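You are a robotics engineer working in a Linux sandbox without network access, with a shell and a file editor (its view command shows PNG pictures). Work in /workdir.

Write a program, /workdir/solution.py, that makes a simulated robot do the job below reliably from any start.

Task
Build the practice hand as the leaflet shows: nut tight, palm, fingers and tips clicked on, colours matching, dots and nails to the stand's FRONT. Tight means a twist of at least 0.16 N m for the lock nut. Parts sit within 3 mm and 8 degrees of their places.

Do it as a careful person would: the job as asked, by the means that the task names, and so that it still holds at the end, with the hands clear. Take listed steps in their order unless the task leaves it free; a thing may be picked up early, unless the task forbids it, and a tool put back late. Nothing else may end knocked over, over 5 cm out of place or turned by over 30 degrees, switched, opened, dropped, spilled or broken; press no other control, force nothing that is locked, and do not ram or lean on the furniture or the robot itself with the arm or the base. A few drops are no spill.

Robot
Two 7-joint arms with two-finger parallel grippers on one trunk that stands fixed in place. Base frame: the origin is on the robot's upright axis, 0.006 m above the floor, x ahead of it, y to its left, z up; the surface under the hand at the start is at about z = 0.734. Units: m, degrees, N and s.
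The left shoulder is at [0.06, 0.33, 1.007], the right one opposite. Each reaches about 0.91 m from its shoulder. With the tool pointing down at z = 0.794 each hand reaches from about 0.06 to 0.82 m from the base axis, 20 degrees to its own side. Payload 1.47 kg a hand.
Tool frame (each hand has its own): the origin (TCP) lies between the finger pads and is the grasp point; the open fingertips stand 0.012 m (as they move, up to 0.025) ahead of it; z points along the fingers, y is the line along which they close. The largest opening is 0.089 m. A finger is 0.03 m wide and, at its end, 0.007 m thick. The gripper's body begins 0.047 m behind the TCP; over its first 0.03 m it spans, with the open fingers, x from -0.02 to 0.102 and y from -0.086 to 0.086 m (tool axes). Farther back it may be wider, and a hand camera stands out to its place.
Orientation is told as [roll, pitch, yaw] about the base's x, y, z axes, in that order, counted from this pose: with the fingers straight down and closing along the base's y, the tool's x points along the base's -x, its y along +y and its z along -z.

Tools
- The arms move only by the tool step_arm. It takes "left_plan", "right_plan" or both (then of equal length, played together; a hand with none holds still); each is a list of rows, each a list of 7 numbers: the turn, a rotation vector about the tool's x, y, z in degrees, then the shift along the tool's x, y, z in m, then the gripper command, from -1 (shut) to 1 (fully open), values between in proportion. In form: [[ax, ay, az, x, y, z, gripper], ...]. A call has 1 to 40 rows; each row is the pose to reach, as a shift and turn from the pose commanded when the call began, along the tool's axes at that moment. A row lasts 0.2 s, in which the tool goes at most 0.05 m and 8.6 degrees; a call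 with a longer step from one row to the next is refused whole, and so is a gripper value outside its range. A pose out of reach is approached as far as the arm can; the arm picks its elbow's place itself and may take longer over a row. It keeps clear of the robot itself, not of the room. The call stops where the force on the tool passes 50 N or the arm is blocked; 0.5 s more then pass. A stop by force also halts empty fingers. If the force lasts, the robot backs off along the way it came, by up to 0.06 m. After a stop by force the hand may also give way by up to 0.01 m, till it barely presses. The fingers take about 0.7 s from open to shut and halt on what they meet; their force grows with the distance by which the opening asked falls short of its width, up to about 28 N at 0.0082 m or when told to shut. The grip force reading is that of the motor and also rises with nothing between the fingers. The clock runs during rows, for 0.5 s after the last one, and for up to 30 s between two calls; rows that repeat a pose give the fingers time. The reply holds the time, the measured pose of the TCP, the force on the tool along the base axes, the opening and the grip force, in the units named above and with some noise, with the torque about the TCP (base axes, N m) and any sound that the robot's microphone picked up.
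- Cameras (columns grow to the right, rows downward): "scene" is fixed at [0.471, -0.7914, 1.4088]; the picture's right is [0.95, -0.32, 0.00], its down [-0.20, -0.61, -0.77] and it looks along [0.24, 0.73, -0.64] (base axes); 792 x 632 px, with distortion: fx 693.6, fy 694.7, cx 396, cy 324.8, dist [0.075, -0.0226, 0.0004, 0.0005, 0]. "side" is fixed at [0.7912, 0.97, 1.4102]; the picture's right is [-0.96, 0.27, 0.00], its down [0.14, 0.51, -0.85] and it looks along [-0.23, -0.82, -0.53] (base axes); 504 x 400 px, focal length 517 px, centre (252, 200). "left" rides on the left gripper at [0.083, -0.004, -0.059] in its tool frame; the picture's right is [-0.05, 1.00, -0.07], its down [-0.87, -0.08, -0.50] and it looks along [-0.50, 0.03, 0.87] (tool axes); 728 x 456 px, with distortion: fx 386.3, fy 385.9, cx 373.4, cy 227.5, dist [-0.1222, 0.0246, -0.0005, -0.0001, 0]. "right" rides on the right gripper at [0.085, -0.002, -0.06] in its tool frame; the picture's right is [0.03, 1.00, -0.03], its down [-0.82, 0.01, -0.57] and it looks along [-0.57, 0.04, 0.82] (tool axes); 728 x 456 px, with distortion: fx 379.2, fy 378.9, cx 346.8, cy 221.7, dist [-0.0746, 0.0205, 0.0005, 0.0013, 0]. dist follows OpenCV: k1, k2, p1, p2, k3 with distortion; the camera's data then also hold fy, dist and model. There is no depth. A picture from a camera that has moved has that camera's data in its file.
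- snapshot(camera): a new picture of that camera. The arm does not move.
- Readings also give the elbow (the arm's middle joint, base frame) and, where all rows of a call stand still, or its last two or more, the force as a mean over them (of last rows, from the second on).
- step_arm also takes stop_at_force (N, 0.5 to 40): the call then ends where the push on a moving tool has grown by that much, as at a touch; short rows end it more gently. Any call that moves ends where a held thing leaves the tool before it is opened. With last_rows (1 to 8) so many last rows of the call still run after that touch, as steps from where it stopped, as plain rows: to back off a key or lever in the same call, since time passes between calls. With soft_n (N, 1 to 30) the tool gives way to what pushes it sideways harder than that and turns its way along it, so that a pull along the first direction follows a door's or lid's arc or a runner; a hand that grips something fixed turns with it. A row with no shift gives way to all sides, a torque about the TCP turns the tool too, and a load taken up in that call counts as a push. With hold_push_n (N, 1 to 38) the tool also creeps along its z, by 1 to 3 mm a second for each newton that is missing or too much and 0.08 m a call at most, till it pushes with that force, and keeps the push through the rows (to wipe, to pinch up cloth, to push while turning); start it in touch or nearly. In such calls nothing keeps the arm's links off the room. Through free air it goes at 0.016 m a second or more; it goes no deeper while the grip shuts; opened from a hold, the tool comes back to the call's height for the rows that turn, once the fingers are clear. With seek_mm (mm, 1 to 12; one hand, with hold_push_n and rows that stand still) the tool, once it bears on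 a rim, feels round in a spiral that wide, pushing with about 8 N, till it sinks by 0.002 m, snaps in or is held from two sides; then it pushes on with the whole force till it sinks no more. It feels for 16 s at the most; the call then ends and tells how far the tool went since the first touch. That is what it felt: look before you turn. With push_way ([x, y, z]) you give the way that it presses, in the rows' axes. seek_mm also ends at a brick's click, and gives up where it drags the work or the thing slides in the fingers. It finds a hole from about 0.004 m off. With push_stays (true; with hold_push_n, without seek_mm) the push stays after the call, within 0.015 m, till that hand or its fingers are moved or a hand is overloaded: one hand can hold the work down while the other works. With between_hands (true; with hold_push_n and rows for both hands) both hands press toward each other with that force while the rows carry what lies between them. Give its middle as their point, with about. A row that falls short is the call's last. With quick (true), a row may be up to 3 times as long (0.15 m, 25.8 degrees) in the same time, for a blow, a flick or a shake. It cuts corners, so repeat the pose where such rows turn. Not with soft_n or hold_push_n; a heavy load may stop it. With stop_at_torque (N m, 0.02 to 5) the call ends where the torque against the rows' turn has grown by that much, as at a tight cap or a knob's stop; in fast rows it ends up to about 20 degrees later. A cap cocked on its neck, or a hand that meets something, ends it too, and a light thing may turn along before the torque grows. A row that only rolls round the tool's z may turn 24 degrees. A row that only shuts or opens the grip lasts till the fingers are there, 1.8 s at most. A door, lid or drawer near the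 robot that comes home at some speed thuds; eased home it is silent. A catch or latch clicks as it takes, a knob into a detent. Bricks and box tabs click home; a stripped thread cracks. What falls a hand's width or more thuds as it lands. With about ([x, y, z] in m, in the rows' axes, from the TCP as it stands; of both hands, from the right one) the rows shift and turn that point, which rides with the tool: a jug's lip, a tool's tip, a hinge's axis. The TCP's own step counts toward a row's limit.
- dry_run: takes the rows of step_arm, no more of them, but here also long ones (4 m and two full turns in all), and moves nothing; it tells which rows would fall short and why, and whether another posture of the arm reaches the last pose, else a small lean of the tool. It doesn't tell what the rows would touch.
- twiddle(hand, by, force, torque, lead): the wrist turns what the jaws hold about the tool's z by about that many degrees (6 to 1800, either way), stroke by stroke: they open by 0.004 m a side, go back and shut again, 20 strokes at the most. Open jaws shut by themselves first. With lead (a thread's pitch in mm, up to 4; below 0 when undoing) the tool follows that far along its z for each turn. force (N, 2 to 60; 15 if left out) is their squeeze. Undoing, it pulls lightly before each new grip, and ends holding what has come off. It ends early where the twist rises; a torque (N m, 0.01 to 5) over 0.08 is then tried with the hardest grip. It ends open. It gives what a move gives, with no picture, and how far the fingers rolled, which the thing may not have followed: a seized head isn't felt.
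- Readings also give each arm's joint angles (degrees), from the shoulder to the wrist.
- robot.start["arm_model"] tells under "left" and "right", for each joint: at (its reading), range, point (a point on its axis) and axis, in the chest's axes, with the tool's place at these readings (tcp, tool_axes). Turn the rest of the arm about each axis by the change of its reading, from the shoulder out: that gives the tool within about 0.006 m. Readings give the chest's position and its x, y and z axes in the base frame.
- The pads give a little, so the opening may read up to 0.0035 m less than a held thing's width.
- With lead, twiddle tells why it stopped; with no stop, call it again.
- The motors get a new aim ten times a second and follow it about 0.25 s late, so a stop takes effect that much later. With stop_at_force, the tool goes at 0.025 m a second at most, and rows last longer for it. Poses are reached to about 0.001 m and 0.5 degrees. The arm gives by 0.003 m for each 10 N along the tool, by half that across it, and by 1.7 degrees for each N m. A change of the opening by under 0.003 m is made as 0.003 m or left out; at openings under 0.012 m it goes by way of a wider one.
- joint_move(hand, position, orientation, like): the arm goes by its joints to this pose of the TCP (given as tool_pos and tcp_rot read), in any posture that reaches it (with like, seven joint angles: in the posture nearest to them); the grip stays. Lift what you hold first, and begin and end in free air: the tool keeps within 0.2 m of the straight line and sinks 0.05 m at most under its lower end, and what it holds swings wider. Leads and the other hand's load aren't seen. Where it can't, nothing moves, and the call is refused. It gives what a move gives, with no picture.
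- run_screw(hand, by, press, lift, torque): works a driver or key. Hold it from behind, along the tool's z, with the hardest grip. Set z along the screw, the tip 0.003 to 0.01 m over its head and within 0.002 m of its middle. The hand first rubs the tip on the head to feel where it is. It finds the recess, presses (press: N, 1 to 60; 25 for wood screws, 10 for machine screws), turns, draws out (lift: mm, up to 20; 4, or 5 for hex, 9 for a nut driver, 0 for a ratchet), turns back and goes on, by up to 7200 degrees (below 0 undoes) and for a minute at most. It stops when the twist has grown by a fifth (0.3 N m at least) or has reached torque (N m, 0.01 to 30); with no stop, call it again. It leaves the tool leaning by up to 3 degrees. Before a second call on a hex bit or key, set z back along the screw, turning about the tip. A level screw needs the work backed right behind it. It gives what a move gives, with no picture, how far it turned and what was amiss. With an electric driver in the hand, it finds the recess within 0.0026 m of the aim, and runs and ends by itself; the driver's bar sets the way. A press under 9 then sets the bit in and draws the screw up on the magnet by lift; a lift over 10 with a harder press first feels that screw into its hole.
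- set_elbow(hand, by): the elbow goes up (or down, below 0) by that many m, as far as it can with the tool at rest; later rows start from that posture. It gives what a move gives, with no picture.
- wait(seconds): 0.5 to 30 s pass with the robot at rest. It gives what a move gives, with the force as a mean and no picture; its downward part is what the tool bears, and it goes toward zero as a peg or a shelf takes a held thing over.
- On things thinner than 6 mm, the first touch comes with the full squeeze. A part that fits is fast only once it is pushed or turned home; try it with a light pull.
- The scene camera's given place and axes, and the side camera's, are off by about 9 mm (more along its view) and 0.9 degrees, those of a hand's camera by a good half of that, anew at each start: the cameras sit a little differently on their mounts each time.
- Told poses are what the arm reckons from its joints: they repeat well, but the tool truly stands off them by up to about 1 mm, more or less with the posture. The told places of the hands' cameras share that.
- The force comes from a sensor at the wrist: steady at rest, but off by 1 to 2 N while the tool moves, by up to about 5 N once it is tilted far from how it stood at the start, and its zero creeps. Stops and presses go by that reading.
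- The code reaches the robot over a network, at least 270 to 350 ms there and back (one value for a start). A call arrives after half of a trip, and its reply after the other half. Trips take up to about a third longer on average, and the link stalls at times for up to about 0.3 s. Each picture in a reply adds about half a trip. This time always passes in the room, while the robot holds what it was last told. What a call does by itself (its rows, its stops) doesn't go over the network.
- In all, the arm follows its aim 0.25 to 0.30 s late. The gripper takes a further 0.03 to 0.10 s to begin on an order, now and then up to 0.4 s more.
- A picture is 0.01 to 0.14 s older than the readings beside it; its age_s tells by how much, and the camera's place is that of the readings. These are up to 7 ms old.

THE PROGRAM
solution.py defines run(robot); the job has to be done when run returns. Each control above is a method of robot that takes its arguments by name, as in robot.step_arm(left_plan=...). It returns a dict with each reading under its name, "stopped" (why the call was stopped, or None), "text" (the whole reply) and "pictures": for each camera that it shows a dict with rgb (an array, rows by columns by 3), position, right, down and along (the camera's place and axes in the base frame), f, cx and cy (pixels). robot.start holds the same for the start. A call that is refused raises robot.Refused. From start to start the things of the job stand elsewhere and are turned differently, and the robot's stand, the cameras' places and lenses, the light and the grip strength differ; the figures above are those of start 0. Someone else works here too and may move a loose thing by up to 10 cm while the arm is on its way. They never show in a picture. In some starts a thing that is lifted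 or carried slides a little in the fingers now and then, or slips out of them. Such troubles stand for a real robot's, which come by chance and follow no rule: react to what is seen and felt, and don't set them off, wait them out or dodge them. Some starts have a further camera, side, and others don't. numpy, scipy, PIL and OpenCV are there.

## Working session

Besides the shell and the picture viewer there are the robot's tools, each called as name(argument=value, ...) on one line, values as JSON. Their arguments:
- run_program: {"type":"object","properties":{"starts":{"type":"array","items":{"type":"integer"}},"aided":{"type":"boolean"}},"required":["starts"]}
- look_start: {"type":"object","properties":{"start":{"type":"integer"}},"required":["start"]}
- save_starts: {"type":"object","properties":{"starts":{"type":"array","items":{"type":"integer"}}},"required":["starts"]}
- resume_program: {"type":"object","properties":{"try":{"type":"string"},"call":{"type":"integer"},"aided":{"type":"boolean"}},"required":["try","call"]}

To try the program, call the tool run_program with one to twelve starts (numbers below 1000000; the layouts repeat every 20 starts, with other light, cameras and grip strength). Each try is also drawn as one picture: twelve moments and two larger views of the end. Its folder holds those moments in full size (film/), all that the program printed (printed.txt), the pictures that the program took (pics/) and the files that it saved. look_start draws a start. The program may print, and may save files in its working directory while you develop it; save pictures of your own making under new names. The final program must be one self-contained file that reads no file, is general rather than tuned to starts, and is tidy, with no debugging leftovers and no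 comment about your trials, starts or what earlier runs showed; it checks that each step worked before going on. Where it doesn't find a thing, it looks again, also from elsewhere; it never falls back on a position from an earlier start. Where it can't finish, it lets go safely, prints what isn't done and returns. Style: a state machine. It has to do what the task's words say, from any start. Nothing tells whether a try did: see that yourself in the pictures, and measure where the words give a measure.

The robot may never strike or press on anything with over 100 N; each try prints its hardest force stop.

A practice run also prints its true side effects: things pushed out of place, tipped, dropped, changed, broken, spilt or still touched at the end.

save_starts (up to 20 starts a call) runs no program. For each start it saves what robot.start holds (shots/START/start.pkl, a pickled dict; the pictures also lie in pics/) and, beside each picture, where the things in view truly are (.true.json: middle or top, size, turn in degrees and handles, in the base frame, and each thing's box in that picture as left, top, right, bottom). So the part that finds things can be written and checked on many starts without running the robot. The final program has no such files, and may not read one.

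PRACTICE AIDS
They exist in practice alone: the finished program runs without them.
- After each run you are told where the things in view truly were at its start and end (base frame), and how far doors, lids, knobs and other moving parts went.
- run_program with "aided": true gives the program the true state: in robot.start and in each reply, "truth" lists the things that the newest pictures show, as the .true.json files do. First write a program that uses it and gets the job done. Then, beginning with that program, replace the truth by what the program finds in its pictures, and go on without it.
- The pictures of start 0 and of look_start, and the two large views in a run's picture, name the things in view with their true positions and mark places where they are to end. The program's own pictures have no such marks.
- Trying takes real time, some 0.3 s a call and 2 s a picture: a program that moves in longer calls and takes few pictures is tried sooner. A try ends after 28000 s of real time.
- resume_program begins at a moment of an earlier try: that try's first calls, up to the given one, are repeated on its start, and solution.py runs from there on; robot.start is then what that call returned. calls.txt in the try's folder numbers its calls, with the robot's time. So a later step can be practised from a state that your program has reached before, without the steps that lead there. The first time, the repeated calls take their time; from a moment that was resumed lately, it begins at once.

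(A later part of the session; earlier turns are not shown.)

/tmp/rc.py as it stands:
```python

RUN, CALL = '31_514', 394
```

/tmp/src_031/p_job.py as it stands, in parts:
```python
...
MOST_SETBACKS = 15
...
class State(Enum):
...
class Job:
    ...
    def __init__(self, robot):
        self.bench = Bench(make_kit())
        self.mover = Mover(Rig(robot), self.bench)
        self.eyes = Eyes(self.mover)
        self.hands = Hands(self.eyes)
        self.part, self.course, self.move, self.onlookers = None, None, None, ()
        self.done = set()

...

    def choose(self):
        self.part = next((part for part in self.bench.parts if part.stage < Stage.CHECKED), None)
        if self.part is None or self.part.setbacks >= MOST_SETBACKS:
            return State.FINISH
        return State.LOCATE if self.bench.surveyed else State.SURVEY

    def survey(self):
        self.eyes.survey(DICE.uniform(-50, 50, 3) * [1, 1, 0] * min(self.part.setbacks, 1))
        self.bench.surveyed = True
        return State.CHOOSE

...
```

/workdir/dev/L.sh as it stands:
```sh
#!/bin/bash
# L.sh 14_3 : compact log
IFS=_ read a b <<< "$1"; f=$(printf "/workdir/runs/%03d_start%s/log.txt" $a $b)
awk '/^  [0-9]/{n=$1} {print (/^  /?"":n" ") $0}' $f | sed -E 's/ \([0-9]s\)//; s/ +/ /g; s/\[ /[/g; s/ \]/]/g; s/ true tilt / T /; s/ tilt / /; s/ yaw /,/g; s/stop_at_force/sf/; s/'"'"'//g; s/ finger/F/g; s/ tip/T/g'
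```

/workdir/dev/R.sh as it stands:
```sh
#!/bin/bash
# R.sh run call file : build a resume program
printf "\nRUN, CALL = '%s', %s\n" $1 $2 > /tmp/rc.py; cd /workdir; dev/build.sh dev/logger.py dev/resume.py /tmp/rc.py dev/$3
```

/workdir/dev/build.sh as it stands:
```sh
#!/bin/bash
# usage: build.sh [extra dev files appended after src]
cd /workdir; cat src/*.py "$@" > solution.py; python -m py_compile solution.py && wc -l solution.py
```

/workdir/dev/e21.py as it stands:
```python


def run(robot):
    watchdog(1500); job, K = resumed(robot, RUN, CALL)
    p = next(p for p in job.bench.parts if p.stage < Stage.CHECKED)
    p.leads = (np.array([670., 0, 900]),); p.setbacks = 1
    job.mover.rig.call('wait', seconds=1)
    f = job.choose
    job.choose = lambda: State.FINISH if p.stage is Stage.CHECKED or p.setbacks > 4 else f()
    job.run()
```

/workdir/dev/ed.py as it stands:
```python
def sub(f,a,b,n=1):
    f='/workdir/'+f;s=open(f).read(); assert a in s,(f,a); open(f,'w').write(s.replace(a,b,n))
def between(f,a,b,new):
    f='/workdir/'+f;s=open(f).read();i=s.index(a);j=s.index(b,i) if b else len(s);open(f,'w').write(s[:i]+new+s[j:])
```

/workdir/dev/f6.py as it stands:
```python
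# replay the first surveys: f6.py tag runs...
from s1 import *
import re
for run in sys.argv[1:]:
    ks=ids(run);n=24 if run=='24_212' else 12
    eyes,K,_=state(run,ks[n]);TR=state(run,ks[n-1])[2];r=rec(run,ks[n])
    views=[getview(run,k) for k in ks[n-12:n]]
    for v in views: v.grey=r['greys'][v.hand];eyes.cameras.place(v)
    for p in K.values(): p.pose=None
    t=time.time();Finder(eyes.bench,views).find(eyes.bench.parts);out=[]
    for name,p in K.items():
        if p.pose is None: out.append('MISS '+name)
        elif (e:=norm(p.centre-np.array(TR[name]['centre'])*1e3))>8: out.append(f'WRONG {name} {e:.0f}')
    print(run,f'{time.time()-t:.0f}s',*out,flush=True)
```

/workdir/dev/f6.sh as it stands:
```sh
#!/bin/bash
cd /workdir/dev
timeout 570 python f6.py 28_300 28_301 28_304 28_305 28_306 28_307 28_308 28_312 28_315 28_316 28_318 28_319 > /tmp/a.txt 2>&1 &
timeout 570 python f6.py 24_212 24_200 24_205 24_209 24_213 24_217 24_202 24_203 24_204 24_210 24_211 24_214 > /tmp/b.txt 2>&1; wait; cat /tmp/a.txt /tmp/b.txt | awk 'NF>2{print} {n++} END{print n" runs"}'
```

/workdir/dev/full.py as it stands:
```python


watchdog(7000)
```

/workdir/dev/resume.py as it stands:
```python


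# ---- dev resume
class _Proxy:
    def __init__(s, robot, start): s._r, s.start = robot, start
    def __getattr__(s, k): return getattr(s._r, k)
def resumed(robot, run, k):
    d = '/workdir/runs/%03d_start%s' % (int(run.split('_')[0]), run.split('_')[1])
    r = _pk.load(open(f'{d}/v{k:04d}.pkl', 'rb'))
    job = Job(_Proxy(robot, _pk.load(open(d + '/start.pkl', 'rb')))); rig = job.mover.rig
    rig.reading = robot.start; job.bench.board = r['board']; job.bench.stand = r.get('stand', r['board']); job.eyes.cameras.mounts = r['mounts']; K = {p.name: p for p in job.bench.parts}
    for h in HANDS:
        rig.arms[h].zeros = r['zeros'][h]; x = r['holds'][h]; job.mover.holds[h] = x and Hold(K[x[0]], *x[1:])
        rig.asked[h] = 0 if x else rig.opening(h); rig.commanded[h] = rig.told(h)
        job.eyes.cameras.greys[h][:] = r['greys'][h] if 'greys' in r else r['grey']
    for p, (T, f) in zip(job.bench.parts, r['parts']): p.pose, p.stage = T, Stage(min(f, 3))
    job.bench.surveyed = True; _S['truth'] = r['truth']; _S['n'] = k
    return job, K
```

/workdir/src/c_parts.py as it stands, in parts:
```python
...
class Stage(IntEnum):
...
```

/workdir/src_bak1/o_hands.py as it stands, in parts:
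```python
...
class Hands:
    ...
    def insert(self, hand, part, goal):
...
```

resume_program(try="031_start514", call=357, aided=true)

```text
start 514: the program ran to its end; ended at 819 s after 36 calls; force stops 0; side effects: none; picture: runs/032_start514/film.png
truly, at the start (base frame, m): wrist collar middle [0.554, 0.291, 0.751], turned 134.0 degrees; wrist sleeve middle [0.557, -0.143, 0.762], turned 9.0 degrees; lock nut middle [0.609, 0.408, 0.75], turned -57.0 degrees; practice palm middle [0.763, -0.012, 0.795], turned -85.0 degrees; practice thumb middle [0.758, 0.453, 0.754], turned -89.0 degrees; practice index finger middle [0.702, 0.489, 0.772], turned -106.0 degrees; practice middle finger middle [0.719, 0.296, 0.753], turned 95.0 degrees; practice ring finger middle [0.708, 0.446, 0.773], turned 7.0 degrees; practice little finger middle [0.727, 0.329, 0.766], turned -6.0 degrees; red nail fingertip middle [0.607, -0.106, 0.754], turned -75.0 degrees; pink nail fingertip middle [0.742, -0.208, 0.752], turned -128.0 degrees; purple nail fingertip middle [0.696, 0.054, 0.753], turned 103.0 degrees; teal nail fingertip middle [0.812, -0.023, 0.752], turned -104.0 degrees; yellow nail fingertip middle [0.605, -0.014, 0.751], turned -62.0 degrees; staff t-shirt middle [0.661, 0.705, 0.786], its own corners (two of the hem, then the upper outer ends) [[0.695, 0.807, 0.742], [0.679, 0.773, 0.742], [0.613, 0.798, 0.771], [0.627, 0.799, 0.744]], the middle of its top edge [0.644, 0.644, 0.819], 12% lying open; wash tub middle [0.655, 0.701, 0.776], turned 5.0 degrees
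truly, at the end (base frame, m): wrist collar middle [0.69, 0.156, 0.771], turned 11.0 degrees; wrist sleeve middle [0.69, 0.156, 0.796], turned 46.0 degrees; lock nut middle [0.689, 0.157, 0.828], turned 179.0 degrees; practice palm middle [0.691, 0.143, 0.888], turned -85.0 degrees; practice thumb middle [0.758, 0.453, 0.754], turned -89.0 degrees; practice index finger middle [0.702, 0.489, 0.772], turned -106.0 degrees; practice middle finger middle [0.719, 0.296, 0.753], turned 95.0 degrees; practice ring finger middle [0.708, 0.446, 0.773], turned 7.0 degrees; practice little finger middle [0.727, 0.329, 0.766], turned -6.0 degrees; red nail fingertip middle [0.607, -0.106, 0.754], turned -75.0 degrees; pink nail fingertip middle [0.742, -0.209, 0.752], turned -128.0 degrees; purple nail fingertip middle [0.696, 0.054, 0.753], turned 103.0 degrees; teal nail fingertip middle [0.813, -0.023, 0.752], turned -104.0 degrees; yellow nail fingertip middle [0.605, -0.014, 0.751], turned -62.0 degrees; guest towel middle [0.683, -0.426, 0.757], its own corners [[0.635, -0.382, 0.739], [0.7, -0.439, 0.742], [0.77, -0.519, 0.742], [0.726, -0.316, 0.742]], 35% lying open
Not done: collar, sleeve, nut, thumb finger, index finger, middle finger, ring finger, little finger, thumb tip, index tip, middle tip, ring tip, little tip
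```

```bash
cd /workdir/dev; ./L.sh 32_514 | grep -v '^ ' | cut -c1-200; ./R.sh 31_514 394 e21.py
```

```text
358 sight_held (13s) q0.90 [765.8 -39.7 816.9] 39.9,-86.3 | err [-0.2 1.3 0.9] T 40,-87.0 inhand [-48.1 0.4 40.7]
358 put_on left
362 sight_held q0.79 [691. 142.7 918.8] 1.2,-86.7 | err [0. 0.7 -0.2] T 1,-87.0 inhand [-48.4 0.5 39.8]
370 track s[0.72, 0.72, 0.72] [689.9 156.5] -85.5 true [689. 157.] -85.0
370 sight_held q0.76 [692. 141.3 909.7] 0.3,-86.6 | err [-0. 0.3 -0.3] T 0,-87.0 inhand [-48.9 0.4 41.2]
370 aim 2 [685.6 206.1 876.6] move [-1. 1. -21.9] turn [-0.4 -0.1 1.2]
373 track s[0.7, 0.7, 0.7] [690.1 156.4] -85.5 true [689. 157.] -85.0
373 sight_held q0.76 [690.7 142.7 906.5] 0.0,-85.8 | err [-0.3 -0.3 -0.5] T 0,-86.0 inhand [-49.3 0.4 40.8]
373 aim 2 [685.6 205.8 876.8] move [0.4 -0.3 -18.6] turn [-0.1 -0.1 0.3]
376 bear 6 load [0.2 0.3 5.9] turned [0. -0. 0.] off [-0.4 0.3 1.]
376 slide_on palm k0 True off [-0.4 0.3 1.]
377 bear 11 load [-0.2 0.5 12.5] turned [-0.4 0. -0.] off [-0.3 -0.2 1.]
378 bear 16 load [0.3 1.2 16.5] turned [-0.5 -0. -0.] off [-0.5 -0.2 0.9]
379 bear 21 load [2. 0.5 20.6] turned [-0.4 0.3 0.1] off [-0.6 0. 0.1]
380 bear 26 load [0.4 0.3 25.3] turned [0.1 0.1 0.1] off [-0.5 0.5 -0.6] CLICK
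381 release palm clicks 1 off [-0.5 0.4 -0.6]
385 track s[0.75, 0.75, 0.75] [690. 156.4] -85.5 true [689. 157.] -85.0
385 on_seat palm q0.76 [-0.2 -0.3 -0.3] [0.2 0.1 0.3] SEAT [691.1 142.8 887.7] 0.0,-85.5 | err [0.1 -0.2 -0.3] T 0,-85.0
2767 solution.py
```

resume_program(try="031_start514", call=394, aided=true)

```text
start 514: the program ran to its end; ended at 911 s after 58 calls; force stops 0; side effects: none; picture: runs/033_start514/film.png
truly, at the start (base frame, m): wrist collar middle [0.554, 0.291, 0.751], turned 134.0 degrees; wrist sleeve middle [0.557, -0.143, 0.762], turned 9.0 degrees; lock nut middle [0.609, 0.408, 0.75], turned -57.0 degrees; practice palm middle [0.763, -0.012, 0.795], turned -85.0 degrees; practice thumb middle [0.758, 0.453, 0.754], turned -89.0 degrees; practice index finger middle [0.702, 0.489, 0.772], turned -106.0 degrees; practice middle finger middle [0.719, 0.296, 0.753], turned 95.0 degrees; practice ring finger middle [0.708, 0.446, 0.773], turned 7.0 degrees; practice little finger middle [0.727, 0.329, 0.766], turned -6.0 degrees; red nail fingertip middle [0.607, -0.106, 0.754], turned -75.0 degrees; pink nail fingertip middle [0.742, -0.208, 0.752], turned -128.0 degrees; purple nail fingertip middle [0.696, 0.054, 0.753], turned 103.0 degrees; teal nail fingertip middle [0.812, -0.023, 0.752], turned -104.0 degrees; yellow nail fingertip middle [0.605, -0.014, 0.751], turned -62.0 degrees; staff t-shirt middle [0.661, 0.705, 0.786], its own corners (two of the hem, then the upper outer ends) [[0.695, 0.807, 0.742], [0.679, 0.773, 0.742], [0.613, 0.798, 0.771], [0.627, 0.799, 0.744]], the middle of its top edge [0.644, 0.644, 0.819], 12% lying open; wash tub middle [0.655, 0.701, 0.776], turned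 5.0 degrees
truly, at the end (base frame, m): wrist collar middle [0.69, 0.156, 0.771], turned 11.0 degrees; wrist sleeve middle [0.69, 0.156, 0.796], turned 46.0 degrees; lock nut middle [0.689, 0.157, 0.828], turned 179.0 degrees; practice palm middle [0.691, 0.143, 0.888], turned -85.0 degrees; practice thumb middle [0.758, 0.453, 0.754], turned -89.0 degrees; practice index finger middle [0.702, 0.489, 0.772], turned -106.0 degrees; practice middle finger middle [0.719, 0.296, 0.753], turned 95.0 degrees; practice ring finger middle [0.708, 0.446, 0.773], turned 7.0 degrees; practice little finger middle [0.727, 0.329, 0.766], turned -6.0 degrees; red nail fingertip middle [0.607, -0.106, 0.754], turned -75.0 degrees; pink nail fingertip middle [0.742, -0.209, 0.752], turned -128.0 degrees; purple nail fingertip middle [0.696, 0.054, 0.753], turned 103.0 degrees; teal nail fingertip middle [0.813, -0.023, 0.752], turned -104.0 degrees; yellow nail fingertip middle [0.605, -0.014, 0.751], turned -62.0 degrees; guest towel middle [0.683, -0.426, 0.757], its own corners [[0.635, -0.382, 0.739], [0.7, -0.439, 0.742], [0.77, -0.519, 0.742], [0.726, -0.316, 0.742]], 35% lying open
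Not done: collar, sleeve, nut, thumb finger, index finger, middle finger, ring finger, little finger, thumb tip, index tip, middle tip, ring tip, little tip
```

```bash
cd /workdir; for r in runs/0{2[2-9],31}_*; do if grep -q 'slipped out' $r/log.txt; then echo "$r: $(tail -1 $r/printed.txt | cut -c1-60)"; grep -B4 'slipped out' $r/log.txt | grep -E '^  |^!!' | awk '/^!!/{print "     ", prev2, "|", prev, "|", $2,$3,$4; next} {prev2=prev; s=$0; sub(/ F .*/,"",s); prev=s}'; fi; done | sed -E 's/ +/ /g' | cut -c1-200
```

```text
runs/022_start104: Not done: thumb finger, index finger, middle finger, ring fi
 478 t897 joint l [ 650.6 117.6 1081.9] | 479 t899 step_ l [ 650.7 118.7 1083.8] | put_on [thumb finger]
runs/023_start215: The practice hand is built.
 906 t1648 step_ l [705.9 392.4 820. ] | 907 t1649 step_ l [705.9 392.4 820. ] | pick [little finger]
runs/024_start200: Not done: thumb finger, index finger, middle finger, ring fi
 460 t880 joint r [626. -44.5 990.2] | 461 t882 step_ r [626.1 -45. 992.5] | put_on [thumb finger]
runs/024_start205: Not done: thumb tip, index tip, middle tip, ring tip, little
 469 t957 joint l [ 630.6 200.6 1052.5] | 470 t959 step_ l [ 630.8 206.9 1056.2] | put_on [thumb finger]
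 536 t1064 joint l [595.1 233.1 941.8] | 537 t1065 step_ l [595.1 233.1 941.9] | set_down [thumb finger]
runs/024_start210: The practice hand is built.
 1269 t2436 step_ l [629.9 151.9 811. ] | 1270 t2438 step_ l [629.9 151.9 811. ] | set_down [ring tip]
runs/024_start211: The practice hand is built.
 460 t896 joint l [649.5 216.4 869.9] | 461 t898 step_ l [649.6 213.5 870.3] | set_down [thumb finger]
 933 t1714 joint r [ 603. -209.4 852. ] | 934 t1715 step_ r [ 602.3 -211.4 849.8] | set_down [index tip]
runs/024_start213: The practice hand is built.
 487 t936 joint l [677.4 99.6 999.9] | 488 t937 step_ l [677.2 99.7 998.6] | put_on [index finger]
 1110 t2012 step_ l [604.8 245.8 798. ] | 1111 t2013 step_ l [604.9 245.7 798. ] | set_down [middle tip]
 1342 t2408 joint r [555.8 186.8 808.2] | 1343 t2410 step_ r [555.9 186.7 808. ] | set_down [little tip]
runs/028_start300: The practice hand is built.
 543 t1026 joint l [635.4 169.2 852.3] | 544 t1027 step_ l [635.4 169.4 852.3] | set_down [index finger]
 729 t1342 joint l [775. 212.7 960.2] | 730 t1344 step_ l [775. 212.8 961.3] | put_on [ring finger]
runs/028_start304: The practice hand is built.
 1134 t2093 step_ r [694.9 -93.1 790.7] | 1135 t2095 step_ r [694.8 -93. 790.3] | set_down [index tip]
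runs/028_start305: The practice hand is built.
 414 t822 step_ l [603.3 241.9 823.1] | 415 t824 step_ l [603.3 241.9 823. ] | pick [thumb finger]
runs/028_start306: The practice hand is built.
 677 t1306 joint l [717.5 300.4 871. ] | 678 t1307 step_ l [717.6 300.5 871.4] | set_down [ring finger]
 934 t1740 step_ l [614.8 43.3 801. ] | 935 t1742 step_ l [614.8 43.2 801. ] | pick [index tip]
runs/028_start316: The practice hand is built.
 269 t480 joint l [656.9 41.4 914.7] | 270 t481 step_ l [656.7 40.7 914.1] | put_on [sleeve] n270:
runs/029_start401: The practice hand is built.
 344 t718 joint r [685.1 -2.1 863.9] | 345 t719 step_ r [685. -2.1 863.3] | hand_over [palm] n345:
runs/029_start403: The practice hand is built.
 101 t187 joint l [607.5 165.8 900.6] | 102 t188 step_ l [607.6 166. 900.7] | put_on [collar] n102:
runs/031_start507: Not done: thumb tip, index tip, middle tip, ring tip, little
 863 t1592 joint r [600. -68.3 814.7] | 864 t1594 step_ r [599.9 -68. 814.5] | set_down [thumb tip]
runs/031_start516: The practice hand is built.
 660 t1278 joint l [723.1 427.3 860.3] | 661 t1280 step_ l [723.2 427.2 860.3] | put_on [ring finger]
 704 t1345 joint l [710.3 264.5 890.1] | 705 t1346 step_ l [710.2 264.6 890. ] | set_down [ring finger]
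 1449 t2698 step_ r [622.5 -17.4 781.9] | 1450 t2699 step_ r [622.5 -17.4 781.7] | set_down [little tip]
```

```bash
cd /workdir/dev; ./f6.sh
```

```text
28_300 27s MISS little tip
24 runs
```

```bash
cd /workdir/dev; cat > /tmp/p1.py <<'E'
import sys;sys.path.insert(0,'/workdir/dev')
from ed import *
between('src/p_job.py','    def choose(self):','    def survey(self):','''    def choose(self):
        """Takes the next part. Past one that is given up, only fingers and tips that don't need it can still go on."""
        if not self.bench.surveyed:
            return State.SURVEY if self.part.setbacks < MOST_SETBACKS else State.FINISH
        waiting = [part for part in self.bench.parts if part.stage < Stage.CHECKED]
        ready = [part for part in waiting if part is waiting[0] or part.parent and part.parent not in waiting]
        self.part = next((part for part in ready if part.setbacks < MOST_SETBACKS), None)
        return State.LOCATE if self.part else State.FINISH

''')
sub('src/p_job.py','self.part, self.course, self.move, self.onlookers = None, None, None, ()','self.part, self.course, self.move, self.onlookers = self.bench.parts[0], None, None, ()')
E
python /tmp/p1.py; for r in 505 517; do grep -B12 -A3 '!! pick' ../runs/031_start$r/log.txt | cut -c1-170; echo; done; ./build.sh dev/logger.py dev/full.py; rm -rf /tmp/src_034; cp -r ../src /tmp/src_034
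```

```text
  796 t1552 step_ r [707.8 -22.  777. ] F [-1.  -0.2  0.7] Tz-0.10 w26.3  
  797 t1555 step_ r [695.9 -48.7 788.1] F [-0.8 -0.6  0.8] Tz-0.05 w26.3 {'stop_at_force': 10} 
  798 t1559 step_ r [695.4 -48.7 857.2] F [-0.7 -0.2  0.6] Tz-0.07 w26.3 {'stop_at_force': 10} 
  799 t1560 joint r [659.  -80.6 812. ] F [-0.8 -0.4  1.1] Tz-0.05 w26.3  
  801 snap right
  802 t1564 joint r [655.3 -55.1 949.1] F [-1.7 -0.1  0.8] Tz-0.13 w26.3  
  803 t1566 joint r [650.9 -29.7 845.7] F [-0.5 -0.5  0.5] Tz0.01 w26.3  
  805 snap right
inspect (1s) thumb tip [714.2  -7.8 768. ] tilt 0.2 yaw 155.5 | err [ 0.2 -0.8 -0. ] true tilt 0 yaw 155.0
plan (1s) thumb tip: right merit 0.71 th60 ph-10 w18.9 cost 1.5 to [696.2  69.3 917.7] seats=True 
pick thumb tip
  806 t1570 step_ r [650.9 -29.7 845.8] F [-0.6 -0.2  0.9] Tz-0.01 w31.1  
!! pick [thumb tip] n806: no free way for the right arm
withdraw left
withdraw right
  807 t1603 step_ r [651.4 -29.  881.1] F [-0.9  0.1  0.7] Tz-0.05 w31.1 {'stop_at_force': 10} 

  784 t1464 joint l [628.2  12.5 823.2] F [0.5 1.  0.7] Tz-0.10 w22.1  
  785 t1465 joint l [626.6  12.2 820.5] F [-0.1  0.3  1.2] Tz-0.05 w22.1  
  786 t1467 joint l [632.   47.8 818.1] F [0.  0.4 0.8] Tz-0.06 w22.1  
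  788 snap left
inspect (1s) thumb tip [710.9  13.9 762.3] tilt 0.4 yaw 154.4 | err [-0.1  0.9  0.3] true tilt 0 yaw 153.0
plan (1s) thumb tip: right merit 0.71 th60 ph-10 w18.9 cost 2.4 to [706.7  89.4 911.5] seats=True 
pick thumb tip
  789 t1472 joint l [612.4  57.9 889.4] F [-0.2 -0.2  0.5] Tz0.01 w22.1  
  790 t1474 joint l [592.  145.4 967.9] F [-0.2  0.3  0.7] Tz-0.04 w22.1  
  791 t1476 joint l [ 555.2  319.5 1048.3] F [-0.2  0.1  0.8] Tz-0.01 w22.1  
  792 t1477 joint l [ 459.8  396.2 1097.3] F [-0.1  0.4  0.9] Tz-0.03 w22.1  
  793 t1479 step_ r [ 460.4 -396.4 1097.9] F [-0.8  0.4 -0.6] Tz-0.03 w31.2  
!! pick [thumb tip] n793: no free way for the right arm
withdraw left
withdraw right
  794 t1511 joint l [ 552.3  320.2 1065.9] F [ 0.  -0.1  0.7] Tz0.00 w22.1  

2743 solution.py
```

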